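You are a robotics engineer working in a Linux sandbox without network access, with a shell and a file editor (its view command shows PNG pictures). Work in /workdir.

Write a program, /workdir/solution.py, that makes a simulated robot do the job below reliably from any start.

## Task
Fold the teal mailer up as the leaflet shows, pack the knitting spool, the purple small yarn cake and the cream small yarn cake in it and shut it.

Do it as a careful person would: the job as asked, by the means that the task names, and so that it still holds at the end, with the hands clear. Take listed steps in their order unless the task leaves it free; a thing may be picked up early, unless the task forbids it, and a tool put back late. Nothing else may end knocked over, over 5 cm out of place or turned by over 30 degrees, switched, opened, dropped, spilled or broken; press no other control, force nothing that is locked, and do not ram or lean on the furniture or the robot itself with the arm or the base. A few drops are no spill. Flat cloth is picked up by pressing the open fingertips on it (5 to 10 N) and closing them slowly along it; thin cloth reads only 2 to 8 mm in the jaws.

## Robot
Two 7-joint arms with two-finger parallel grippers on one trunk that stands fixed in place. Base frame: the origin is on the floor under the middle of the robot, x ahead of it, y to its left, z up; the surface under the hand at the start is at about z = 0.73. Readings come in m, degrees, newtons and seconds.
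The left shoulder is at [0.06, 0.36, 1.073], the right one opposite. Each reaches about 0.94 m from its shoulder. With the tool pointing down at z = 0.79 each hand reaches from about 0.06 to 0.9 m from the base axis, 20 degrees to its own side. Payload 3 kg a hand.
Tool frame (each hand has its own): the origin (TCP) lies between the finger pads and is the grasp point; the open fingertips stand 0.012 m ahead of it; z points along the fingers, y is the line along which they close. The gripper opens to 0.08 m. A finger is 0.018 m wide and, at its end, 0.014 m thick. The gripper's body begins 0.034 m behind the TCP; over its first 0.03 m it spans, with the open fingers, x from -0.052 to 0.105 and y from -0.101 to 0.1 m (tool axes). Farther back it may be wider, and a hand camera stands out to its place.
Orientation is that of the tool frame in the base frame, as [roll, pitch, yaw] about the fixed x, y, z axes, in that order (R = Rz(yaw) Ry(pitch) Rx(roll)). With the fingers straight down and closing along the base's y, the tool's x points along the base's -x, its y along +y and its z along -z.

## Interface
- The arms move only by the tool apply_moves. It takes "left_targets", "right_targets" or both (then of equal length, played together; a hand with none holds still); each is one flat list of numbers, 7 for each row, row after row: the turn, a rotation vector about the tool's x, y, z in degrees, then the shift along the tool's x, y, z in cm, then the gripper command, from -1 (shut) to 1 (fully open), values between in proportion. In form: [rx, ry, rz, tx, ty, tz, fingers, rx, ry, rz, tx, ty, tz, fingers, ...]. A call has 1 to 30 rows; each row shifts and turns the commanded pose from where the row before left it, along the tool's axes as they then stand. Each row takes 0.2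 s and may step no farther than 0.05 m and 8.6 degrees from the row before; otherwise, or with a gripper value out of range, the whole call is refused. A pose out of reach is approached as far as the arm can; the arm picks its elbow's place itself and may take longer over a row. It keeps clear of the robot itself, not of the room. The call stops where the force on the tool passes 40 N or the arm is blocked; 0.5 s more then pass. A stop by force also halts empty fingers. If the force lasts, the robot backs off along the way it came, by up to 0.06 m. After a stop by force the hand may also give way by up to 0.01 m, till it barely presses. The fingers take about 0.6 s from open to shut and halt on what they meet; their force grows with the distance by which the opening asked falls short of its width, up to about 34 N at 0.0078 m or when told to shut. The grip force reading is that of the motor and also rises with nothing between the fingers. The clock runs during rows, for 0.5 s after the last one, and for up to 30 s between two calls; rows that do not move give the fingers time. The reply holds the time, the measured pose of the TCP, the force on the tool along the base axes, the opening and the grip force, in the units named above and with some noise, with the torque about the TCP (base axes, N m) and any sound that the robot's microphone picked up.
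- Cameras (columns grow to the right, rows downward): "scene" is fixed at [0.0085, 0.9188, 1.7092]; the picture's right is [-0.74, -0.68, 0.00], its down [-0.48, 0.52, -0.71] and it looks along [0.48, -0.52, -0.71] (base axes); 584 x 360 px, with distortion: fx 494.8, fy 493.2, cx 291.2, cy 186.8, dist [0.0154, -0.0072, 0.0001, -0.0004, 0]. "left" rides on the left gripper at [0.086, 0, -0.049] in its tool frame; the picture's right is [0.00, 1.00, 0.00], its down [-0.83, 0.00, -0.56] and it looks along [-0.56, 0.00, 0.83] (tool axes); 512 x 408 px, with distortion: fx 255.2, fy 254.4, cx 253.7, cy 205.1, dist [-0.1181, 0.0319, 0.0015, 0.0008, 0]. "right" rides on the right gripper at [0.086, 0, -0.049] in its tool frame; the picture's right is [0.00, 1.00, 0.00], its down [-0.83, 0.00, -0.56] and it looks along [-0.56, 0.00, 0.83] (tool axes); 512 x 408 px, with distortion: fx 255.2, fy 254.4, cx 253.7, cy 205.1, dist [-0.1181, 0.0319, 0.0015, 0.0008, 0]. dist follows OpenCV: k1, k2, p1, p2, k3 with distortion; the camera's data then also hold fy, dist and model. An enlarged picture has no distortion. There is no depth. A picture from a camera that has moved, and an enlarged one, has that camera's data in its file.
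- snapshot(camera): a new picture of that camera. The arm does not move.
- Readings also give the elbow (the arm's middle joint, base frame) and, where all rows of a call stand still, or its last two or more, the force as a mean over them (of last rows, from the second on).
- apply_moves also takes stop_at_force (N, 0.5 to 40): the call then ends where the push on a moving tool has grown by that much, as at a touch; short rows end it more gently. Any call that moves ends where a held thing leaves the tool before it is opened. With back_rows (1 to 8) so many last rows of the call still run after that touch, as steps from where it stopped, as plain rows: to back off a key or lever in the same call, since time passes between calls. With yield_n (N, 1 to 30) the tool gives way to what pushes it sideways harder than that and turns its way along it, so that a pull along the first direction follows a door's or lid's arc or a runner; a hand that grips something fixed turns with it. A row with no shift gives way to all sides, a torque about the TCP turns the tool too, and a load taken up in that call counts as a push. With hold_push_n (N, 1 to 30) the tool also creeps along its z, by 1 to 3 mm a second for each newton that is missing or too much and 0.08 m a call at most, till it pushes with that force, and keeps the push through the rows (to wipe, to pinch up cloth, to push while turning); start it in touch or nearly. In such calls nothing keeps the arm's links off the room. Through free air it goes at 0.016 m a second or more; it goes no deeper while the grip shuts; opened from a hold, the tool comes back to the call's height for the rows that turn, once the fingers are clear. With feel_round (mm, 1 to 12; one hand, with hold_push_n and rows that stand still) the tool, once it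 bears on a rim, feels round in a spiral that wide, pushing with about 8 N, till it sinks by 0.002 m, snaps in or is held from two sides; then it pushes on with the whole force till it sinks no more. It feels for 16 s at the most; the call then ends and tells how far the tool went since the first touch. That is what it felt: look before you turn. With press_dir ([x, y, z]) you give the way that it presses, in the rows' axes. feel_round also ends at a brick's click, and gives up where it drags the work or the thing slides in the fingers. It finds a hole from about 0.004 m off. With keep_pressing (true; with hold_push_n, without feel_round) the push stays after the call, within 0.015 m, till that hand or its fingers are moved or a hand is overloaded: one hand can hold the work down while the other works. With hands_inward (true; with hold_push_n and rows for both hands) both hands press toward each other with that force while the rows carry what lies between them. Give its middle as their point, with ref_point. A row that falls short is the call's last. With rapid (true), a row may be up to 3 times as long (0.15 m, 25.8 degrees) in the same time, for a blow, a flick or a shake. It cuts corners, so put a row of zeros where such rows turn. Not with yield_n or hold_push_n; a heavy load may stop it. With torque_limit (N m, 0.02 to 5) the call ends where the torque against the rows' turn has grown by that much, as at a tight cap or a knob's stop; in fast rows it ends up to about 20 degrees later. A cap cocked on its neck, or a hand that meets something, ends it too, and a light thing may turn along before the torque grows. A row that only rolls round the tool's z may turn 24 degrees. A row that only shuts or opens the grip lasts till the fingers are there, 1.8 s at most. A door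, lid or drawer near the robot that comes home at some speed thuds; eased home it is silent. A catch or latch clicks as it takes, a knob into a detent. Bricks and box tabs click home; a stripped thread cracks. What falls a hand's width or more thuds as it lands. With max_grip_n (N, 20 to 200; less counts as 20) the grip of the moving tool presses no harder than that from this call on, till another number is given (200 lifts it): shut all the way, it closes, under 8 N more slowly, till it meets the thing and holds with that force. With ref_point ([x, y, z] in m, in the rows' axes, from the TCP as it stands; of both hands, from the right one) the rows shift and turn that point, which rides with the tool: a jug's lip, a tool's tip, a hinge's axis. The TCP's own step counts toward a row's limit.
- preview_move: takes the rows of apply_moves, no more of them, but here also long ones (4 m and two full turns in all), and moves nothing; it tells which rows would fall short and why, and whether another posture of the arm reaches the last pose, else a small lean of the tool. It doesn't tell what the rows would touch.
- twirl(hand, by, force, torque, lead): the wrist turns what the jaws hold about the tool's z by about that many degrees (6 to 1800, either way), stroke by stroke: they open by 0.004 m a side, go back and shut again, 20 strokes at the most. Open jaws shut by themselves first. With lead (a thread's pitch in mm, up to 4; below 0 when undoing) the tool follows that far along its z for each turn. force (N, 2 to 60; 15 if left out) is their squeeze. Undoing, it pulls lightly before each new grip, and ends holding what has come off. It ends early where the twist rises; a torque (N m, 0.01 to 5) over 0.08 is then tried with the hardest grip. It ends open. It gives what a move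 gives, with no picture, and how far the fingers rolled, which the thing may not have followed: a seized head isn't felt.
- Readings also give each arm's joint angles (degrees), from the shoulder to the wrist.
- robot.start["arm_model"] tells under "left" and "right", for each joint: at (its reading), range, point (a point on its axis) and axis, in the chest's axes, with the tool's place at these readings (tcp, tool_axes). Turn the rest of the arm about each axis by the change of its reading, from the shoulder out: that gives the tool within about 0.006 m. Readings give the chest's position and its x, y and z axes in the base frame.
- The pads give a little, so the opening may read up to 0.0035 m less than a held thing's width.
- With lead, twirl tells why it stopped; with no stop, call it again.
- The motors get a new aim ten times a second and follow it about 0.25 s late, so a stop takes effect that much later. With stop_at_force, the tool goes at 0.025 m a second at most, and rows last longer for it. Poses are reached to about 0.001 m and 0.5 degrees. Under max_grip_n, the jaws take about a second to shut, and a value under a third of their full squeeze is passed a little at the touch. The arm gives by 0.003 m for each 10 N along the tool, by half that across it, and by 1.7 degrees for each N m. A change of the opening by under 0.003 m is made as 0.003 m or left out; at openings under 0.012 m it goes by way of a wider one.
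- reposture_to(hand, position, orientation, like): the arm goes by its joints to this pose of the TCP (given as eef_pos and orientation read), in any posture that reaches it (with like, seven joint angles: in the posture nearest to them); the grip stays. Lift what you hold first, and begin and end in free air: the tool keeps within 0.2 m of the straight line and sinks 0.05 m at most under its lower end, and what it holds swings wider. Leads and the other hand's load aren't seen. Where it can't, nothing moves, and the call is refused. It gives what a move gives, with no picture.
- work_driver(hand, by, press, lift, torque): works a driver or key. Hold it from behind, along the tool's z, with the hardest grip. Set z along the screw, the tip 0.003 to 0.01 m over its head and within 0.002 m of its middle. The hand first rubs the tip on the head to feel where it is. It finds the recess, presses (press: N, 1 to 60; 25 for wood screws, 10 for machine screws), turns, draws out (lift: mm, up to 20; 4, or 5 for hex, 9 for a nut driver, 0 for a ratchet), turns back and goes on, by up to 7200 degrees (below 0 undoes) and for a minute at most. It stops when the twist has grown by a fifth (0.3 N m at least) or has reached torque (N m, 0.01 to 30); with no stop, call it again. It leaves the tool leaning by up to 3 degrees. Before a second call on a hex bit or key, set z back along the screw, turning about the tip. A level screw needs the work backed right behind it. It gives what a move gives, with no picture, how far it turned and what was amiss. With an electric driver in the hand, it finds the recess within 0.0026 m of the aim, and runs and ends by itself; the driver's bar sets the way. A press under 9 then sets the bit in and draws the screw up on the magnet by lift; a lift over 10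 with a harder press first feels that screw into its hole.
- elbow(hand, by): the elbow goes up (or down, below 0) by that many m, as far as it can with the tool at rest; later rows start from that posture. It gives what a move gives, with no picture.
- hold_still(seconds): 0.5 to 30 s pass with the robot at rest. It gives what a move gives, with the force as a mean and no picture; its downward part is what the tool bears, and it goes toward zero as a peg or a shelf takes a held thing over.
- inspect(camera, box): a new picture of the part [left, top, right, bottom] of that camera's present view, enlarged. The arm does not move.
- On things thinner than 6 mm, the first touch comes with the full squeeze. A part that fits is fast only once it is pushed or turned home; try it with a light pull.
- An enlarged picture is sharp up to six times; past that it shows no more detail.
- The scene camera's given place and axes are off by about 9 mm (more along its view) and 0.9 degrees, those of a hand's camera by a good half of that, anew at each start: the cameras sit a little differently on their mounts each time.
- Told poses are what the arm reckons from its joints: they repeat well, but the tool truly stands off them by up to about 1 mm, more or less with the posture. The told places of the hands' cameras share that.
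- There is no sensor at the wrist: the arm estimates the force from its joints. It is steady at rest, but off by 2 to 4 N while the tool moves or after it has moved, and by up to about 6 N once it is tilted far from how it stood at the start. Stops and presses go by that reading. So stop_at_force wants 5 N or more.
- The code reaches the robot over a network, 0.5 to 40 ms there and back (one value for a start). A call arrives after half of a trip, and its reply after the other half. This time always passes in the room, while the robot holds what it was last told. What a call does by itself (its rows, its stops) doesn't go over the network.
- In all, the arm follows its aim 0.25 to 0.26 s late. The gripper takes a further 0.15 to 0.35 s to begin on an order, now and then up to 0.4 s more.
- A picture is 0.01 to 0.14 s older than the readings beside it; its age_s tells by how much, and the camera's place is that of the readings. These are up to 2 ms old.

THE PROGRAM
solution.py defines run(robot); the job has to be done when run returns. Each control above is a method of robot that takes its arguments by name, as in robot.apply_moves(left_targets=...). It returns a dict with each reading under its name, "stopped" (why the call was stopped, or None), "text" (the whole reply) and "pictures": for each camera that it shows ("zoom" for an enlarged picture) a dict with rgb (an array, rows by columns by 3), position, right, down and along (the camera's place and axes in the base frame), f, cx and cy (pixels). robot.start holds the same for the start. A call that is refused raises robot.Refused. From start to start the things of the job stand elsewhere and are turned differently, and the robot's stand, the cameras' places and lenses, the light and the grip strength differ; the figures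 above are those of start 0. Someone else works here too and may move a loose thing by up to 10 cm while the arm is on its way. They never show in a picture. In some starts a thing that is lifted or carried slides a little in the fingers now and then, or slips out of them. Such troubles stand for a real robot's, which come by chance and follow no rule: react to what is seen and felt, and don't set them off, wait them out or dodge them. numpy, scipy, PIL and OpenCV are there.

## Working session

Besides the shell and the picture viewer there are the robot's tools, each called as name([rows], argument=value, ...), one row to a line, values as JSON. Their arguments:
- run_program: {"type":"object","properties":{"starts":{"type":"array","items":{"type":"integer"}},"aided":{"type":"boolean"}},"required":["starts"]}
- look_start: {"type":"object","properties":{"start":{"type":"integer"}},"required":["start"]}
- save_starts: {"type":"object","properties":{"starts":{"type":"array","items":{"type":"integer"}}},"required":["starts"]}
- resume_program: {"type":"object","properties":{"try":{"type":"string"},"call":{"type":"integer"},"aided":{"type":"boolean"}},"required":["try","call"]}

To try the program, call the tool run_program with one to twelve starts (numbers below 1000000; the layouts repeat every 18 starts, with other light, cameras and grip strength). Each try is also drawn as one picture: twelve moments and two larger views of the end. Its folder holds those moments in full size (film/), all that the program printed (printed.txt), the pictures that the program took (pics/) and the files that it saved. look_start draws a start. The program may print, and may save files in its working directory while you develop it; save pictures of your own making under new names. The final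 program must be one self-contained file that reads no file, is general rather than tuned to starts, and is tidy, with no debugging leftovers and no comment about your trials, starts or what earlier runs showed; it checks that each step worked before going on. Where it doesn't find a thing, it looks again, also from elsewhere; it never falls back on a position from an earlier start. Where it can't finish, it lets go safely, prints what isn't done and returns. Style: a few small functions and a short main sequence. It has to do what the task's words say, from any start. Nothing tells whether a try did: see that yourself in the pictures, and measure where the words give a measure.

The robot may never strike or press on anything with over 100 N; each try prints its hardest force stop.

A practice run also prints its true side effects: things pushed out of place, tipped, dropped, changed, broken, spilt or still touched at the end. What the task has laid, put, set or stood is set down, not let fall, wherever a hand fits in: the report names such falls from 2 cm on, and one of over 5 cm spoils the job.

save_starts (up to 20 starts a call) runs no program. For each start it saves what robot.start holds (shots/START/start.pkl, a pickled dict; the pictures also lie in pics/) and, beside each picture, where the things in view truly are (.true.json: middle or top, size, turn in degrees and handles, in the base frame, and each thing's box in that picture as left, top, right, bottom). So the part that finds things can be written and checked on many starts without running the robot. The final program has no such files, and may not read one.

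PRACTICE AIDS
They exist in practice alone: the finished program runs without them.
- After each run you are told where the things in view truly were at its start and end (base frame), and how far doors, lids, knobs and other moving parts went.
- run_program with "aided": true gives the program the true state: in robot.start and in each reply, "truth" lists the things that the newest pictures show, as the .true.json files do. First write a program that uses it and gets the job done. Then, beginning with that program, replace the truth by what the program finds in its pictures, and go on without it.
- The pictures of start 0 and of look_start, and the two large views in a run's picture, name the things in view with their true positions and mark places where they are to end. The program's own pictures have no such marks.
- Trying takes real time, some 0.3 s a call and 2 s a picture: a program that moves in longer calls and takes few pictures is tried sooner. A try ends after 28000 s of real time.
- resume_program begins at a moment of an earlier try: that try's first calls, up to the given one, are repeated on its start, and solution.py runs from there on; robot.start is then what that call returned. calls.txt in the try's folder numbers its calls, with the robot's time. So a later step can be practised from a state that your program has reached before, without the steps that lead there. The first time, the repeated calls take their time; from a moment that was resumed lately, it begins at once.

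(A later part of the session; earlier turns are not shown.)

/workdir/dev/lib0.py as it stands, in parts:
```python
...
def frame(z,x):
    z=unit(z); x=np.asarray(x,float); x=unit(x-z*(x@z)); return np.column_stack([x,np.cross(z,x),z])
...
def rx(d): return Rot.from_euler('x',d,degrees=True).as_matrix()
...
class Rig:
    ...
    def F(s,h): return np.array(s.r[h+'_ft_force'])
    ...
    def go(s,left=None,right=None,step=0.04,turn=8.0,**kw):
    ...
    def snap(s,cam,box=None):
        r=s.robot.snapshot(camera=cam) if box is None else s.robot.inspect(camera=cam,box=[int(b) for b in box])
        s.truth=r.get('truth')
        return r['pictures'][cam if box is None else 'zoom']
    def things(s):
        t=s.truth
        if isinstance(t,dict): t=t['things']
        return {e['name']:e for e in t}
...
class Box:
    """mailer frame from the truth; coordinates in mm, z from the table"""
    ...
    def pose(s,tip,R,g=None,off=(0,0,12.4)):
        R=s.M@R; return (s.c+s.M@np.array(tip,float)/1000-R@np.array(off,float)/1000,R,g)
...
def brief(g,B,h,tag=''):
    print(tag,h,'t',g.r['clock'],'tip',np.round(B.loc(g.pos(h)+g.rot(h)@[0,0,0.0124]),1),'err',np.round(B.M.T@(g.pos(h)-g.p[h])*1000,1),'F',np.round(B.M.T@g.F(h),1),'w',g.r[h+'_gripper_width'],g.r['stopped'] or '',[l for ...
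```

View /workdir/start0/pics/000_scene.png

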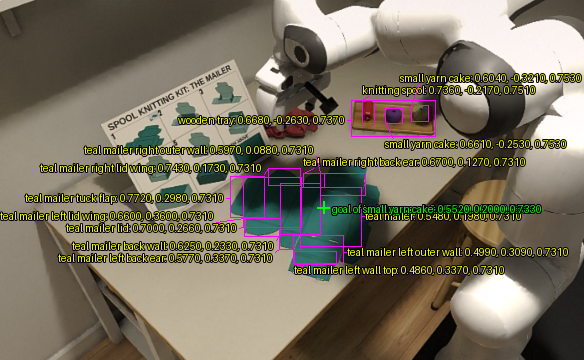

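View /workdir/v/blank.png

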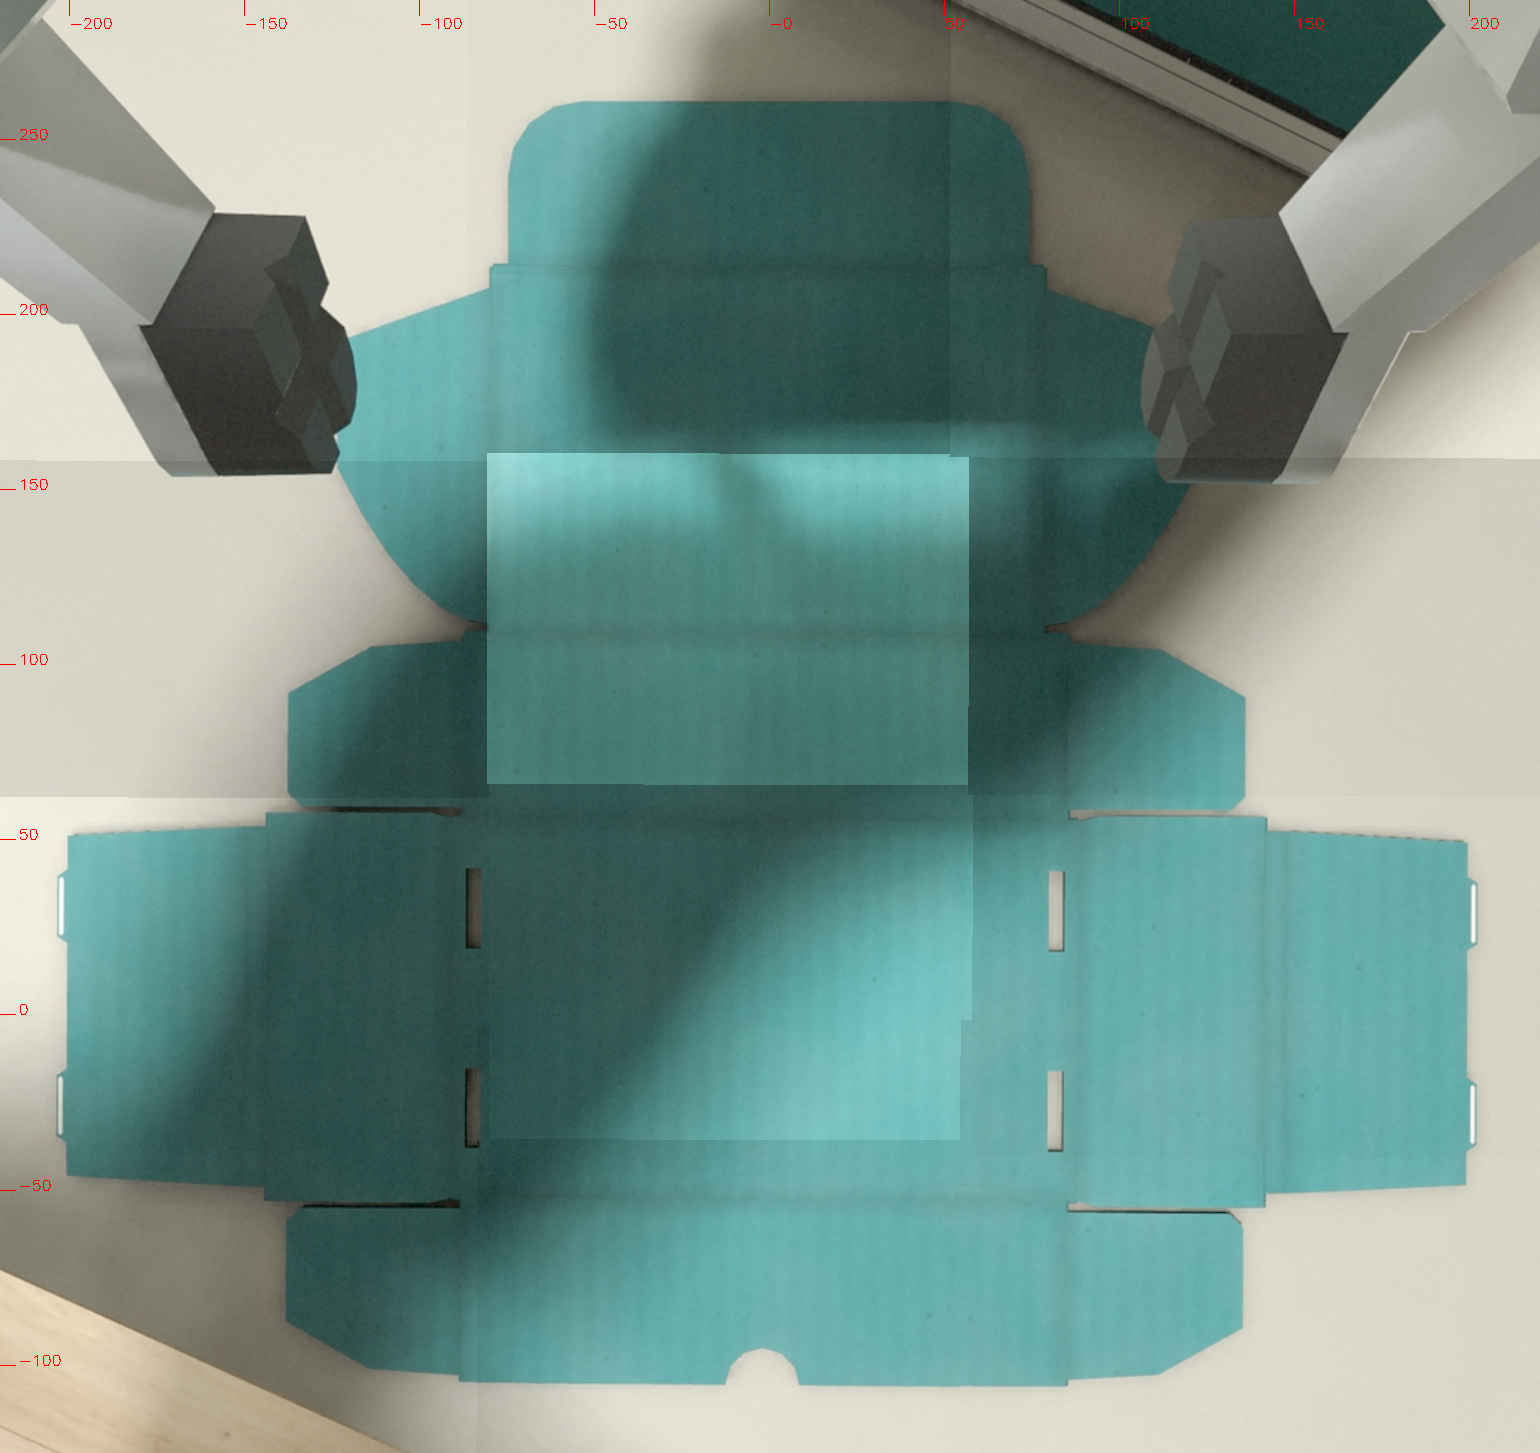

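```bash
cd /workdir && python3 -c "
import json
t=json.load(open('shots/13/pics/000_scene.true.json'))
print(type(t), t.keys() if isinstance(t,dict) else len(t))
T=t['things'] if isinstance(t,dict) else t
for e in T: print(e)
for k in t:
    if k!='things': print(k,t[k])
" ; cat runs/013_start13/printed.txt | cut -c1-220; ls runs/013_start13 runs/013_start13/*/
```

```text
<class 'dict'> dict_keys(['time_s', 'things'])
{'name': 'teal mailer', 'centre': [0.647, 0.132, 0.731], 'size': [0.186, 0.113, 0.003], 'yaw': 0.0, 'tilt': 0, 'foot_top_z': [0.73, 0.733], 'box': [258, 223, 356, 273]}
{'name': 'knitting spool', 'centre': [0.514, -0.228, 0.751], 'size': [0.092, 0.034, 0.034], 'yaw': -104.0, 'tilt': 0, 'foot_top_z': [0.734, 0.768], 'box': [384, 162, 407, 184]}
{'name': 'teal mailer inside', 'top': [0.647, 0.136, 0.733], 'size': [0.142, 0.086], 'yaw': 0.0}
{'name': 'small yarn cake', 'centre': [0.591, -0.259, 0.753], 'size': [0.054, 0.054, 0.038], 'yaw': 76.0, 'tilt': 0, 'foot_top_z': [0.734, 0.772], 'box': [361, 153, 381, 171]}
{'name': 'small yarn cake', 'centre': [0.679, -0.257, 0.753], 'size': [0.054, 0.054, 0.038], 'yaw': 116.0, 'tilt': 0, 'foot_top_z': [0.734, 0.772], 'box': [330, 148, 349, 166]}
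{'name': 'teal mailer left outer wall', 'centre': [0.526, 0.132, 0.731], 'moves': 'turns', 'axis': [0.0, 1.0, 0.0], 'pivot': [0.554, 0.132, 0.731], 'now': -0.0, 'shut_open': [90.0, 0.0], 'box': [344, 239, 382, 279]}
{'name': 'teal mailer left back ear', 'centre': [0.532, 0.215, 0.731], 'handles': [[0.513, 0.211, 0.731]], 'moves': 'turns', 'axis': [0.0, 1.0, 0.0], 'pivot': [0.557, 0.217, 0.731], 'now': 0.0, 'shut_open': [90.0, 0.0], 'box': [336, 273, 367, 292]}
{'name': 'teal mailer left wall top', 'centre': [0.495, 0.132, 0.731], 'moves': 'turns', 'axis': [0.0, 1.0, 0.0], 'pivot': [0.499, 0.132, 0.731], 'now': 0.0, 'shut_open': [90.0, 0.0], 'box': [371, 245, 384, 279]}
{'name': 'teal mailer left inner wall', 'centre': [0.465, 0.132, 0.731], 'handles': [[0.446, 0.133, 0.731]], 'moves': 'turns', 'axis': [0.0, 1.0, 0.0], 'pivot': [0.492, 0.132, 0.731], 'now': 0.0, 'shut_open': [90.0, 0.0], 'box': [375, 246, 410, 284]}
{'name': 'wooden tray', 'centre': [0.594, -0.248, 0.737], 'size': [0.15, 0.26, 0.014], 'yaw': -104.0, 'tilt': 0, 'foot_top_z': [0.73, 0.744], 'box': [315, 146, 423, 194]}
{'name': 'teal mailer back wall', 'centre': [0.647, 0.216, 0.731], 'moves': 'turns', 'axis': [1.0, 0.0, 0.0], 'pivot': [0.647, 0.189, 0.731], 'now': -0.0, 'shut_open': [90.0, 0.0], 'box': [249, 254, 342, 290]}
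{'name': 'teal mailer left front ear', 'centre': [0.532, 0.05, 0.731], 'handles': [[0.512, 0.054, 0.731]], 'moves': 'turns', 'axis': [0.0, 1.0, 0.0], 'pivot': [0.557, 0.048, 0.731], 'now': -0.0, 'shut_open': [90.0, 0.0], 'box': [356, 226, 382, 244]}
{'name': 'teal mailer left lid wing', 'centre': [0.545, 0.3, 0.731], 'handles': [[0.527, 0.312, 0.731]], 'moves': 'turns', 'axis': [0.0, 1.0, 0.0], 'pivot': [0.565, 0.297, 0.731], 'now': 0.0, 'shut_open': [90.0, 0.0], 'box': [315, 289, 348, 328]}
{'name': 'teal mailer front wall', 'centre': [0.647, 0.049, 0.731], 'moves': 'turns', 'axis': [-1.0, 0.0, 0.0], 'pivot': [0.647, 0.076, 0.731], 'now': 0.0, 'shut_open': [90.0, 0.0], 'box': [279, 212, 361, 239]}
{'name': 'teal mailer lid', 'centre': [0.647, 0.299, 0.731], 'moves': 'turns', 'axis': [1.0, 0.0, 0.0], 'pivot': [0.647, 0.244, 0.731], 'now': -0.0, 'shut_open': [90.0, 0.0], 'box': [228, 270, 331, 330]}
{'name': 'teal mailer right back ear', 'centre': [0.762, 0.215, 0.731], 'handles': [[0.781, 0.211, 0.731]], 'moves': 'turns', 'axis': [0.0, -1.0, 0.0], 'pivot': [0.737, 0.217, 0.731], 'now': 0.0, 'shut_open': [90.0, 0.0], 'box': [229, 249, 259, 269]}
time_s 0.0
 left t 5.7 tip [-22.1 -11.5  11. ] err [ 0.  -0.3 -0.1] F [-0.9 -1.2 -0.7] w 0.08  []
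 left t 7.0 tip [-21.3 -11.5   8.2] err [0.7 0.7 7.1] F [-6.4  2.  18.8] w 0.08  []
 right t 8.4 tip [  22.  -126.9    0.7] err [ 0.  -0.9  1.2] F [-2.1  0.4  2.1] w 0.08  []
-112.0 right t 9.5 tip [  22.1 -121.6    0.1] err [ 0.1 -0.6  0.6] F [-0.2  0.1  0.3] w 0.08  []
-111.0 right t 10.2 tip [  22.6 -120.6    0.4] err [ 0.5 -0.6  0.9] F [-1.8 -0.1  1.2] w 0.08  []
-110.0 right t 11.0 tip [  21.8 -120.2    0.5] err [-0.2 -1.2  1. ] F [-1.8 -0.9  0.8] w 0.08  []
-109.0 right t 11.7 tip [  22.1 -120.1    0.3] err [ 0.1 -2.1  0.8] F [-2.5 -3.6  2. ] w 0.08  []
-108.0 right t 12.4 tip [  22.4 -120.1    0.3] err [ 0.4 -3.   0.8] F [-1.8 -3.4  0.3] w 0.08  []
-107.0 right t 13.2 tip [  22.8 -119.5    0.3] err [ 0.8 -3.4  0.8] F [-0.8 -6.2  1.8] w 0.08  []
-106.0 right t 13.9 tip [  22.9 -119.4    0.2] err [ 0.9 -4.3  0.7] F [-1.9 -7.3  2.4] w 0.08  []
-105.0 right t 14.6 tip [  23.  -119.3    0.2] err [ 1.  -5.2  0.7] F [-1.5 -8.7  2.5] w 0.08  []
 left t 14.6 tip [-20.6 -10.9   8.3] err [1.4 1.3 7.2] F [-3.1  2.6 17.6] w 0.08  []
   >> 8 [0.648, 0.134, 0.731] 0 {'front wall': 1.1} [-0.8 -1.5  0.5] [-2.5  3.7 17.6]
   >> 16 [0.648, 0.134, 0.731] 0 {'front wall': 1.1} [-2.4  2.2  0. ] [-2.2  4.2 16.9]
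runs/013_start13:
calls.txt
film
film.png
pics
printed.txt
solution.py

runs/013_start13/film/:
00_0s.png
01_0s.png
02_6s.png
03_6s.png
04_6s.png
05_11s.png
06_11s.png
07_17s.png
08_17s.png
09_17s.png
10_18s.png
11_18s.png

runs/013_start13/pics/:
000_left.json
000_left.png
000_right.json
000_right.png
000_scene.json
000_scene.png
017_right.json
017_right.png
019_right.json
019_right.png
```

View /workdir/v/grip.png

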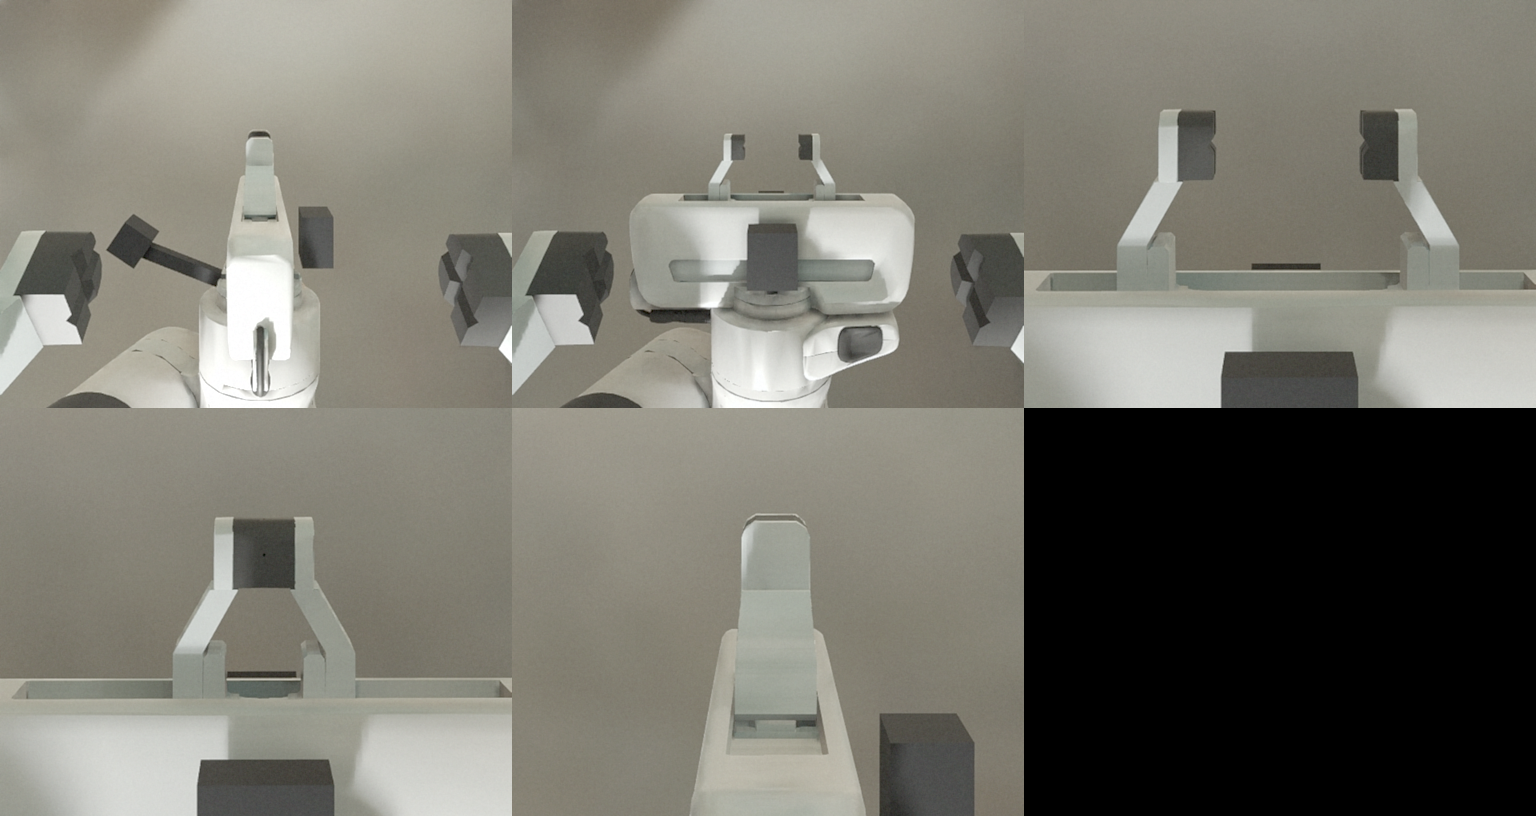

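```bash
cd /workdir && cat > dev/e7.py <<'EOF'
def run(robot):
    g=Rig(robot); B=Box(g)
    RL=rx(-40)@frame([0,0,-1],[0,-1,0]); o=(-8,0,12.4)
    R0=frame([0,0,-1],[-1,0,0]); off=(0,53.7,12.4); U=-24
    g.go(left=B.pose([30,5,60],RL,1,o),right=B.pose([U,-135,120],R0,1,off))
    g.go(left=B.pose([30,5,6],RL,1,o),right=B.pose([U,-120,8],R0,1,off)); brief(g,B,'left')
    g.go(left=B.pose([30,4,-4],RL,1,o),step=0.003); brief(g,B,'left')
    g.go(right=B.pose([U,-115,-0.3],R0,1,off),step=0.003); brief(g,B,'right')
    g.go(right=B.pose([U,-107.5,-0.3],R0,1,off),step=0.002); brief(g,B,'right')
    def look(tag):
        g.snap('left');T=g.things()
        if 'teal mailer front wall' not in T: g.snap('scene');T=g.things()
        print('   >>',tag,T['teal mailer']['centre'],T['teal mailer']['yaw'],T['teal mailer']['tilt'],{k[12:]:e['now'] for k,e in T.items() if 'now' in e and 'front' in k},np.round(B.M.T@g.F('right'),1),np.round(B.M.T@g.F('left'),1))
        return T['teal mailer front wall']['now']
    def arc(a):
        c,s=np.cos(np.radians(a)),np.sin(np.radians(a))
        pre=np.interp(a,[0,30,60,90],[3.5,4.5,3,1]); dz=np.interp(a,[0,20,60,90],[0,0.5,3,9])
        return B.pose([U,-56.5-54.5*c-1.3*s+pre,1.0+54.5*s-1.3*c-dz],R0,None,off)
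    g.go(right=[arc(a) for a in range(5,91,5)],step=0.01); brief(g,B,'right')
    if look(90)<20: return
    def at(v,z=45): return B.pose([U,v,z],R0,None,off)
    g.go(right=at(-90),step=0.01); look('released')
    for v in (-50,-45,-38):
        g.go(right=at(v,42),step=0.01); look(v)
        g.go(right=at(-85,42),step=0.01); look('released')
    robot.hold_still(seconds=20); look('20 s later')
    g.go(right=[at(-85,75),at(-15,75),at(-15,40)],step=0.01); look('inside')
    for v in (-60,-70,-80):
        g.go(right=at(v+13.5,40),step=0.01); look(v)
        g.go(right=at(-15,40),step=0.01); look('released')
EOF
cat dev/lib0.py dev/e7.py > solution.py
```

```text
(no output)
```

run_program(starts=[13], aided=true)

```text
start 13: the program ran to its end; ended at 12 s after 7 calls; force stops 0; side effects: kit box is still touched; picture: runs/014_start13/film.png
truly, at the start (base frame, m): teal mailer middle [0.647, 0.132, 0.731], turned 0.0 degrees; knitting spool middle [0.514, -0.228, 0.751], turned -104.0 degrees; teal mailer inside top [0.647, 0.136, 0.733], turned 0.0 degrees; small yarn cake middle [0.591, -0.259, 0.753], turned 76.0 degrees; small yarn cake middle [0.679, -0.257, 0.753], turned 116.0 degrees; teal mailer left outer wall middle [0.526, 0.132, 0.731], turned to -0.0 degrees (shut 90.0, open 0.0); teal mailer left back ear middle [0.532, 0.215, 0.731], turned to 0.0 degrees (shut 90.0, open 0.0); teal mailer left wall top middle [0.495, 0.132, 0.731], turned to 0.0 degrees (shut 90.0, open 0.0); teal mailer left inner wall middle [0.465, 0.132, 0.731], turned to 0.0 degrees (shut 90.0, open 0.0); wooden tray middle [0.594, -0.248, 0.737], turned -104.0 degrees; teal mailer back wall middle [0.647, 0.216, 0.731], turned to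 -0.0 degrees (shut 90.0, open 0.0); teal mailer left front ear middle [0.532, 0.05, 0.731], turned to -0.0 degrees (shut 90.0, open 0.0); teal mailer left lid wing middle [0.545, 0.3, 0.731], turned to 0.0 degrees (shut 90.0, open 0.0); teal mailer front wall middle [0.647, 0.049, 0.731], turned to 0.0 degrees (shut 90.0, open 0.0); teal mailer lid middle [0.647, 0.299, 0.731], turned to -0.0 degrees (shut 90.0, open 0.0); teal mailer right back ear middle [0.762, 0.215, 0.731], turned to 0.0 degrees (shut 90.0, open 0.0)
truly, at the end (base frame, m): teal mailer middle [0.648, 0.133, 0.731], turned 0.0 degrees; knitting spool middle [0.514, -0.228, 0.751], turned -104.0 degrees; teal mailer inside top [0.648, 0.137, 0.733], turned 0.0 degrees; small yarn cake middle [0.591, -0.259, 0.753], turned 76.0 degrees; teal mailer front wall middle [0.648, 0.049, 0.732], turned to 0.0 degrees (shut 90.0, open 0.0); teal mailer back wall middle [0.648, 0.217, 0.731], turned to 0.0 degrees (shut 90.0, open 0.0); teal mailer right outer wall middle [0.769, 0.133, 0.732], turned to 0.0 degrees (shut 90.0, open 0.0); teal mailer left front ear middle [0.533, 0.051, 0.732], turned to 0.0 degrees (shut 90.0, open 0.0); teal mailer right back ear middle [0.763, 0.215, 0.732], turned to 0.0 degrees (shut 90.0, open 0.0); teal mailer right wall top middle [0.8, 0.133, 0.732], turned to -0.0 degrees (shut 90.0, open 0.0); teal mailer right front ear middle [0.762, 0.05, 0.732], turned to 0.0 degrees (shut 90.0, open 0.0); teal mailer left outer wall middle [0.527, 0.134, 0.732], turned to 0.0 degrees (shut 90.0, open 0.0); teal mailer right inner wall middle [0.83, 0.132, 0.732], turned to -0.0 degrees (shut 90.0, open 0.0); teal mailer lid middle [0.649, 0.3, 0.731], turned to 0.0 degrees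 (shut 90.0, open 0.0); teal mailer left back ear middle [0.534, 0.216, 0.732], turned to 0.0 degrees (shut 90.0, open 0.0); teal mailer right lid wing middle [0.751, 0.3, 0.732], turned to 0.0 degrees (shut 90.0, open 0.0)
truly, parts that move: teal mailer left outer wall turns from 90 (shut) to 0 (open) degrees: -0 at the start, -0 to -0 on the way, 0 at the end; teal mailer left back ear turns from 90 (shut) to 0 (open) degrees: 0 at the start, 0 to 0 on the way, 0 at the end; teal mailer left wall top turns from 90 (shut) to 0 (open) degrees: 0 at the start, 0 to 0 on the way, 0 at the end; teal mailer left inner wall turns from 90 (shut) to 0 (open) degrees: 0 at the start, 0 to 0 on the way, 0 at the end; teal mailer back wall turns from 90 (shut) to 0 (open) degrees: -0 at the start, -0 to -0 on the way, 0 at the end; teal mailer left front ear turns from 90 (shut) to 0 (open) degrees: -0 at the start, -0 to -0 on the way, 0 at the end; teal mailer left lid wing turns from 90 (shut) to 0 (open) degrees: 0 at the start, 0 to 0 on the way, 0 at the end; teal mailer front wall turns from 90 (shut) to 0 (open) degrees: 0 at the start, 0 to 0 on the way, 0 at the end
 left t 4.2 tip [29.9 -1.1 11.7] err [-0.1  0.1  0.6] F [-0.1  0.8  0.7] w 0.08  []
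 left t 5.5 tip [29.7 -2.2  8.2] err [-0.3 -0.   7.1] F [-6.2  0.9 16.7] w 0.08  []
 right t 6.8 tip [ -24.9 -169.8    0.2] err [-0.9 -1.1  0.5] F [-1.7  0.6  1.4] w 0.08  []
 right t 8.2 tip [ -24.7 -164.4    0.2] err [-0.7 -3.2  0.5] F [-1.8 -1.8  0.8] w 0.0794  []
 right t 12.3 tip [ -24.2 -111.7   46.9] err [-0.2 -1.2  0.4] F [-0.6  0.3  0.2] w 0.08  []
   >> 90 [0.648, 0.133, 0.731] 0.0 0 {'front wall': 0.0, 'left front ear': 0.0, 'right front ear': 0.0} [-0.6  0.3  0.2] [-2.5  1.  14.9]
```

```bash
cd /workdir && for r in 010 011 012; do echo "== $r"; sed -n '/^def run/,$p' runs/${r}_start0/solution.py; cut -c1-200 runs/${r}_start0/printed.txt | tail -22; done
```

```text
== 010
def run(robot):
    g=Rig(robot); B=Box(g)
    RL=rx(-20)@frame([0,0,-1],[0,-1,0])
    o=(8,0,12.4)
    g.go(left=B.pose([-10,40,60],RL,1,o))
    g.go(left=B.pose([-10,40,8],RL,1,o)); brief(g,B,'left')
    g.go(left=B.pose([-10,40,2],RL,1,o),step=0.003); brief(g,B,'left')
    g.go(left=B.pose([-10,40,-4],RL,1,o),step=0.003); brief(g,B,'left')
    R0=frame([0,0,-1],[1,0,0]); off=(0,-53.3,12.4)
    U=22
    g.go(right=B.pose([U,-120,100],R0,1,off)); g.show()
    g.go(right=B.pose([U,-120,6],R0,1,off))
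    g.go(right=B.pose([U,-116,0.0],R0,1,off),step=0.003); brief(g,B,'right')
    F0=B.M.T@g.F('right')
    for v in np.arange(-112,-100,1.0):
        g.go(right=B.pose([U,v,0.0],R0,None,off),step=0.002); brief(g,B,'right',v); brief(g,B,'left','      ')
        if (B.M.T@g.F('right')-F0)[1]<-6: break
    r=-v-56.5
    def arc(a,r,dz=0.0): return B.pose([U,-56.5-r*np.cos(np.radians(a)),dz+r*np.sin(np.radians(a))],R0,None,off)
    def look(tag):
        g.snap('right');T=g.things()
        if 'teal mailer front wall' not in T: g.snap('left');T=g.things()
        print('   >>',tag,T['teal mailer']['centre'],T['teal mailer']['tilt'],{k[12:]:e['now'] for k,e in T.items() if 'now' in e and 'front' in k})
        return T['teal mailer front wall']['now']
    for A in (6,12,18,24,30):
        g.go(right=[arc(a,r) for a in (A-4,A-2,A)],step=0.003); brief(g,B,'right',A); brief(g,B,'left','      ')
        if look(A)<2 and A>6: return
    g.go(right=[arc(30,r-d) for d in range(2,16,2)],step=0.003); brief(g,B,'right',30); look('in')
    for A in (50,70,90,110,130,150,170):
        g.go(right=[arc(a,42,1.5) for a in range(30,A+1,5)],step=0.005); brief(g,B,'right',A); look(A)
        g.go(right=[arc(a,42,1.5) for a in range(A,19,-5)],step=0.005); brief(g,B,'right',A); look('released')
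    robot.hold_still(seconds=20); look('20 s later')
 t 8.2 stopped None []
    left [0.5938 0.226  0.7465] err mm [ 2.6 -2.2 11.6] deg [ 0.1 -0.3 -0.2] F [-5.5  0.  26.9] w 0.0799 0.1 [7.0, 39.8, 4.6, 111.2, 11.4, 46.0, 25.7]
    right [0.3986 0.107  0.8428] err mm [-0.1 -0.2  0.4] deg [-0.2 -0.2 -0.1] F [ 0.4  0.4 -0.5] w 0.0799 0.1 [29.6, 27.6, 24.2, 120.8, -19.5, 35.4, -46.6]
 right t 10.6 tip [  22.3 -169.2    0.2] err [0.2 0.1 0.2] F [0.4 1.8 0.5] w 0.0799  []
-112.0 right t 11.6 tip [  22.4 -166.     0.3] err [ 0.3 -0.7  0.3] F [1.3 0.4 0.3] w 0.0799  []
       left t 11.6 tip [-7.  49.1  4.8] err [ 3.   1.5 11.6] F [-2.2 -3.3 25.4] w 0.0799  []
-111.0 right t 12.3 tip [  22.2 -165.2   -0.1] err [ 0.2 -0.9 -0.1] F [ 0.3 -0.7  0.2] w 0.0798  []
       left t 12.3 tip [-7.  49.1  4.8] err [ 3.   1.5 11.6] F [-2.1 -3.5 26.1] w 0.0799  []
-110.0 right t 13.0 tip [  22.4 -164.7    0. ] err [ 0.4 -1.4  0. ] F [ 0.8 -3.1  0.7] w 0.0794  []
       left t 13.0 tip [-7.1 49.1  4.8] err [ 2.9  1.6 11.6] F [-2.1 -3.3 25.9] w 0.0799  []
-109.0 right t 13.7 tip [  22.5 -164.5    0.1] err [ 0.5 -2.2  0.1] F [ 1.  -3.7  1. ] w 0.0792  []
       left t 13.7 tip [-7.1 49.3  4.8] err [ 2.9  1.7 11.6] F [-2.1 -3.  25.7] w 0.0799  []
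-108.0 right t 14.4 tip [  22.7 -163.6    0.1] err [ 0.7 -2.3  0.1] F [ 1.6 -3.8  1.5] w 0.0792  []
       left t 14.4 tip [-6.8 49.9  5.1] err [ 3.2  2.3 11.9] F [-2.6 -1.8 26.2] w 0.0799  []
-107.0 right t 15.2 tip [  22.7 -163.3    0.1] err [ 0.7 -2.9  0.1] F [ 1.3 -5.6  2. ] w 0.079  []
       left t 15.2 tip [-6.8 50.   5.1] err [ 3.2  2.4 11.9] F [-2.3 -1.6 25.9] w 0.0799  []
6 right t 16.3 tip [  22.9 -162.8    4.2] err [ 0.8 -2.7 -1.1] F [ 0.8 -6.3  0. ] w 0.0791  []
       left t 16.3 tip [-6.8 50.4  5.1] err [ 3.1  2.8 11.9] F [-2.2 -0.9 25.4] w 0.0799  []
   >> 6 [0.55, 0.199, 0.733] 1 {'front wall': 0.3, 'right front ear': 0.0}
12 right t 17.4 tip [  23.  -162.1    9.5] err [ 1.  -2.9 -1. ] F [ 0.4 -6.5  0.5] w 0.079  []
       left t 17.4 tip [-6.9 50.7  5. ] err [ 3.   3.  11.8] F [-2.3 -0.2 25.4] w 0.0799  []
   >> 12 [0.55, 0.199, 0.734] 3 {'front wall': 1.0, 'right front ear': 0.0}
== 011
def run(robot):
    g=Rig(robot); B=Box(g)
    RL=rx(-20)@frame([0,0,-1],[0,-1,0])
    o=(-8,0,12.4)
    g.go(left=B.pose([-10,30,60],RL,1,o))
    g.go(left=B.pose([-10,30,8],RL,1,o)); brief(g,B,'left')
    g.go(left=B.pose([-10,30,2],RL,1,o),step=0.003); brief(g,B,'left')
    g.go(left=B.pose([-10,30,-3],RL,1,o),step=0.003); brief(g,B,'left')
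    R0=frame([0,0,-1],[1,0,0]); off=(0,-53.3,12.4)
    U=22
    g.go(right=B.pose([U,-120,100],R0,1,off)); g.show()
    g.go(right=B.pose([U,-120,6],R0,1,off))
    g.go(right=B.pose([U,-116,0.0],R0,1,off),step=0.003); brief(g,B,'right')
    F0=B.M.T@g.F('right')
    for v in np.arange(-112,-100,1.0):
        g.go(right=B.pose([U,v,0.0],R0,None,off),step=0.002); brief(g,B,'right',v); brief(g,B,'left','      ')
        if (B.M.T@g.F('right')-F0)[1]<-6: break
    r=-v-56.5
    def arc(a,r,dz=0.0): return B.pose([U,-56.5-r*np.cos(np.radians(a)),dz+r*np.sin(np.radians(a))],R0,None,off)
    def look(tag):
        g.snap('right');T=g.things()
        if 'teal mailer front wall' not in T: g.snap('left');T=g.things()
        print('   >>',tag,T['teal mailer']['centre'],T['teal mailer']['tilt'],{k[12:]:e['now'] for k,e in T.items() if 'now' in e and 'front' in k})
        return T['teal mailer front wall']['now']
    for A in (6,12,18,24,30):
        g.go(right=[arc(a,r) for a in (A-4,A-2,A)],step=0.003); brief(g,B,'right',A); brief(g,B,'left','      ')
        if look(A)<2 and A>12: return
    g.go(right=[arc(30,r-d) for d in range(2,16,2)],step=0.003); brief(g,B,'right',30); look('in')
    for A in (50,70,90,110,130,150,170):
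        g.go(right=[arc(a,42,1.5) for a in range(30,A+1,5)],step=0.005); brief(g,B,'right',A); look(A)
        g.go(right=[arc(a,42,1.5) for a in range(A,19,-5)],step=0.005); brief(g,B,'right',A); look('released')
    robot.hold_still(seconds=20); look('20 s later')
   >> released [0.562, 0.205, 0.732] 0 {'front wall': 0.4, 'right front ear': 0.0, 'left front ear': 0.0}
90 right t 36.6 tip [  21.  -122.8   37.7] err [ -1.  -13.3  -5.8] F [  3.1 -23.5  -5.9] w 0.0799  []
   >> 90 [0.562, 0.205, 0.731] 0 {'front wall': 0.4, 'right front ear': 0.0, 'left front ear': 0.0}
90 right t 40.2 tip [  21.9 -153.2   15.9] err [-0.1 -4.   0. ] F [ 0.6  0.9 -1.1] w 0.0799  []
   >> released [0.562, 0.205, 0.731] 0 {'front wall': 0.4, 'right front ear': 0.0, 'left front ear': 0.0}
110 right t 43.7 tip [  20.4 -122.7   38.8] err [ -1.6 -27.7  -2.2] F [  2.  -26.3  -4.5] w 0.0799  []
   >> 110 [0.562, 0.205, 0.731] 0 {'front wall': 0.4, 'right front ear': 0.0, 'left front ear': 0.0}
110 right t 48.1 tip [  21.7 -167.8   18.7] err [ -0.3 -18.6   2.8] F [-0.5  1.   1.5] w 0.0799  []
   >> released [0.562, 0.205, 0.732] 0 {'front wall': 0.4, 'right front ear': 0.0, 'left front ear': 0.0}
130 right t 52.5 tip [  22.5 -113.6   43.8] err [  0.6 -30.9  10.1] F [1.7 0.2 1.8] w 0.0799  []
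   >> 130 [0.563, 0.205, 0.731] 0 {'front wall': 0.4, 'right front ear': 0.0, 'left front ear': 0.0}
130 right t 57.6 tip [  21.6 -179.9   25.3] err [ -0.4 -30.7   9.4] F [0.9 0.9 0.5] w 0.0799  []
   >> released [0.563, 0.205, 0.731] 0 {'front wall': 0.4, 'left front ear': 0.0, 'right front ear': 0.0}
150 right t 62.8 tip [  22.2 -113.7   43. ] err [  0.2 -40.3  20.5] F [ 2.7 -0.2  1.2] w 0.0799  []
   >> 150 [0.563, 0.205, 0.731] 0 {'front wall': 0.4, 'right front ear': 0.0, 'left front ear': 0.0}
150 right t 68.7 tip [  22.  -189.4   36.7] err [ -0.  -40.2  20.8] F [0.5 0.6 0.6] w 0.0799  []
   >> released [0.563, 0.205, 0.731] 0 {'front wall': 0.4, 'left front ear': 0.0, 'right front ear': 0.0}
170 right t 76.1 tip [  22.9 -110.3   36.9] err [  1.  -41.9  28.1] F [2.9 1.2 2.1] w 0.0799  []
   >> 170 [0.563, 0.205, 0.731] 0 {'front wall': 0.4, 'right front ear': 0.0, 'left front ear': 0.0}
170 right t 83.4 tip [  21.8 -192.    43.6] err [ -0.2 -42.7  27.7] F [ 0.6 -0.8  0.1] w 0.0799  []
   >> released [0.563, 0.205, 0.731] 0 {'front wall': 0.4, 'left front ear': 0.0, 'right front ear': -0.0}
   >> 20 s later [0.563, 0.205, 0.731] 0 {'front wall': 0.4, 'left front ear': 0.0, 'right front ear': -0.0}
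== 012
def run(robot):
    g=Rig(robot); B=Box(g)
    RL=ry(-25)@frame([0,0,-1],[-1,0,0]); o=(8,0,12.4); print(RL@o)
    RL=ry(-20)@frame([0,0,-1],[-1,0,0])
    R0=frame([0,0,-1],[0,-1,0]); off=(0,13.3,12.4)
    g.go(left=B.pose([-20,0,60],RL,0,o),right=B.pose([215,0,100],R0,-1,off))
    g.go(left=B.pose([-20,0,8],RL,0,o),right=B.pose([215,0,8],R0,-1,off))
    g.go(left=B.pose([-20,0,-5],RL,0,o),step=0.003); brief(g,B,'left')
    g.go(right=B.pose([212,0,0.0],R0,-1,off),step=0.003); brief(g,B,'right')
    F0=B.M.T@g.F('right')
    for u in np.arange(208,198,-1.0):
        g.go(right=B.pose([u,0,0.0],R0,None,off),step=0.002); brief(g,B,'right',u)
        if (B.M.T@g.F('right')-F0)[0]>5: break
    r=u-93.4
    def look(tag):
        g.snap('right');T=g.things()
        if 'teal mailer right outer wall' not in T: g.snap('left');T=g.things()
        print('   >>',tag,T['teal mailer']['centre'],T['teal mailer']['tilt'],{k[18:]:e['now'] for k,e in T.items() if 'now' in e and 'right' in k and 'wall' in k},'T',B.M.T@g.r['right_ft_torque'])
    def arc(a,r,lean=0,off=off): return B.pose([93.4+r*np.cos(np.radians(a)),0,r*np.sin(np.radians(a))],ry(lean)@R0,None,off)
    for A in (10,20,30,40,50):
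        g.go(right=[arc(a,r-0.004*a*a,0.6*a) for a in range(A-8,A+1,2)],step=0.004); brief(g,B,'right',A); look(A)
    g.go(right=[arc(50,q,30) for q in (95,85,75,65,55,45)],step=0.004); brief(g,B,'right'); look('in')
    for A in (60,75,90,110,130,150):
        g.go(right=[arc(a,45,35) for a in range(50,A+1,5)],step=0.005); brief(g,B,'right',A); look(A)
        g.go(right=[arc(a,45,35) for a in range(A,34,-5)],step=0.005); brief(g,B,'right',A); look('back at 35')
    robot.hold_still(seconds=20); look('20 s later')
   >> back at 35 [0.548, 0.199, 0.731] 0 {'wall top': 8.5, 'outer wall': 0.1, 'inner wall': -1.6} T [-0.067  -0.0029  0.32  ]
75 right t 28.9 tip [116.3  -0.2  35.3] err [ 0.3 -0.1 -0.5] F [ 1.9  1.3 -1. ] w 0.0  []
   >> 75 [0.548, 0.199, 0.731] 0 {'outer wall': 0.1, 'wall top': 8.5, 'inner wall': -1.6} T [0.0965 0.0445 0.31  ]
75 right t 31.3 tip [141.    0.5  17.5] err [-0.2  0.6 -0.6] F [ 2.2  0.8 -0.7] w 0.0  []
   >> back at 35 [0.548, 0.199, 0.731] 0 {'wall top': 8.5, 'outer wall': 0.1, 'inner wall': -1.6} T [-0.1189 -0.0455  0.29  ]
90 right t 34.0 tip [104.4   0.6  36.5] err [ 0.   0.6 -0.8] F [ 1.8  1.2 -1.2] w 0.0  []
   >> 90 [0.548, 0.199, 0.731] 0 {'outer wall': 0.1, 'wall top': 8.5, 'inner wall': -1.6} T [ 0.0354 -0.0925  0.35  ]
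90 right t 37.0 tip [141.    0.6  17.9] err [-0.1  0.6 -0.2] F [ 1.4  1.4 -0.7] w 0.0  []
   >> back at 35 [0.548, 0.199, 0.731] 0 {'wall top': 8.5, 'outer wall': 0.1, 'inner wall': -1.6} T [-0.0357 -0.1045  0.14  ]
110 right t 40.6 tip [88.9  0.5 34.1] err [-0.1  0.5 -0.5] F [ 2.1  1.3 -1.1] w 0.0  []
   >> 110 [0.548, 0.199, 0.731] 0 {'outer wall': 0.1, 'wall top': 8.5, 'inner wall': -1.6} T [0.0031 0.0315 0.13  ]
110 right t 44.3 tip [140.8   0.2  17.7] err [-0.4  0.2 -0.4] F [ 0.3  1.  -0.5] w 0.0  []
   >> back at 35 [0.548, 0.199, 0.731] 0 {'wall top': 8.5, 'outer wall': 0.1, 'inner wall': -1.6} T [ 0.069  -0.0418  0.3   ]
130 right t 48.7 tip [75.3  0.1 25.8] err [-0.1  0.1 -1. ] F [1.8 0.6 0. ] w 0.0  []
   >> 130 [0.548, 0.199, 0.731] 0 {'outer wall': 0.1, 'wall top': 8.5, 'inner wall': -1.6} T [ 0.1043 -0.1342  0.19  ]
130 right t 53.2 tip [140.6   0.6  17. ] err [-0.6  0.6 -1.1] F [ 1.6  1.9 -0.8] w 0.0  []
   >> back at 35 [0.548, 0.199, 0.731] 0 {'wall top': 8.5, 'outer wall': 0.1, 'inner wall': -1.6} T [ 0.0049 -0.1117  0.35  ]
150 right t 58.4 tip [66.8  1.1 15.9] err [1.3 1.  1.2] F [ 4.  -0.1  4.5] w 0.0  []
   >> 150 [0.548, 0.199, 0.731] 0 {'outer wall': -0.0, 'wall top': 1.8, 'inner wall': -2.0} T [ 0.0366 -0.5311  0.23  ]
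150 right t 63.7 tip [141.3   0.   16.9] err [ 0.1 -0.  -1.3] F [ 1.5  1.3 -0.3] w 0.0  []
   >> back at 35 [0.548, 0.199, 0.731] 0 {'wall top': 7.3, 'outer wall': -0.0, 'inner wall': -1.5} T [-0.0876 -0.1471  0.34  ]
   >> 20 s later [0.549, 0.199, 0.731] 0 {'wall top': 7.3, 'outer wall': -0.0, 'inner wall': -1.5} T [-0.0876 -0.1471  0.34  ]
```

View /workdir/runs/014_start13/film.png

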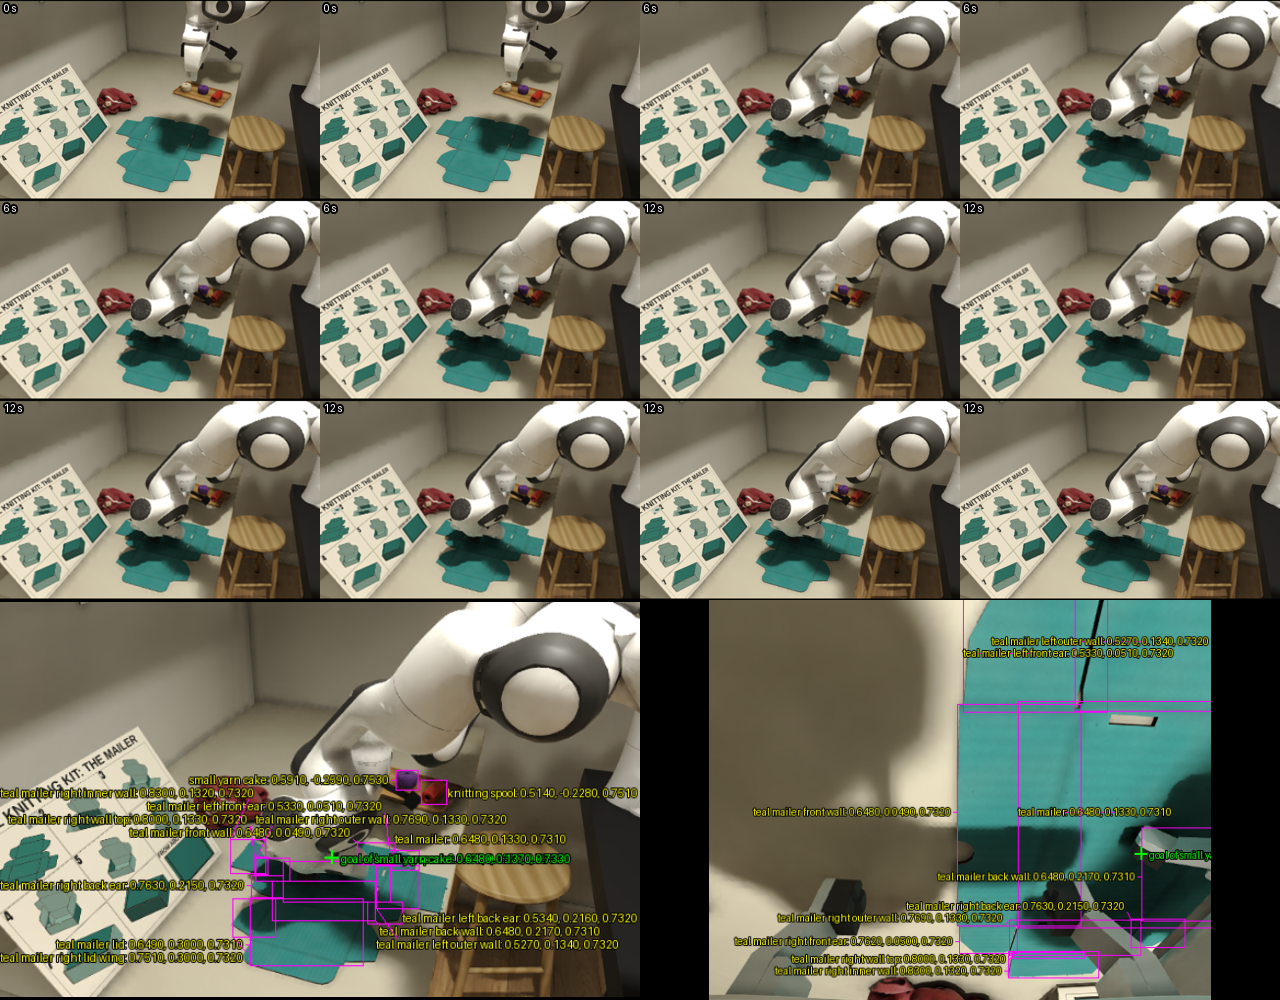

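```bash
cd /workdir && python3 - <<'EOF'
s=open('dev/e7.py').read()
s=s.replace("B.pose([30,4,-4],RL,1,o)","B.pose([28,2,-7],RL,1,o)")
s=s.replace("B.pose([U,-107.5,-0.3],R0,1,off),step=0.002); brief(g,B,'right')","B.pose([U,-104,-0.3],R0,1,off),step=0.002); brief(g,B,'right'); brief(g,B,'left')")
s=s.replace("[3.5,4.5,3,1]","[7,7,4,1]")
s=s.replace("""    g.go(right=[arc(a) for a in range(5,91,5)],step=0.01); brief(g,B,'right')
""","""    for A in (10,20,30,45,60,75,90):
        g.go(right=[arc(a) for a in range(A-(5 if A<40 else 10),A+1,5)],step=0.01); brief(g,B,'right')
        if look(A)<1: return
""").replace("    if look(90)<20: return\n","")
open('dev/e7.py','w').write(s)
EOF
cat dev/lib0.py dev/e7.py > solution.py
```

```text
(no output)
```

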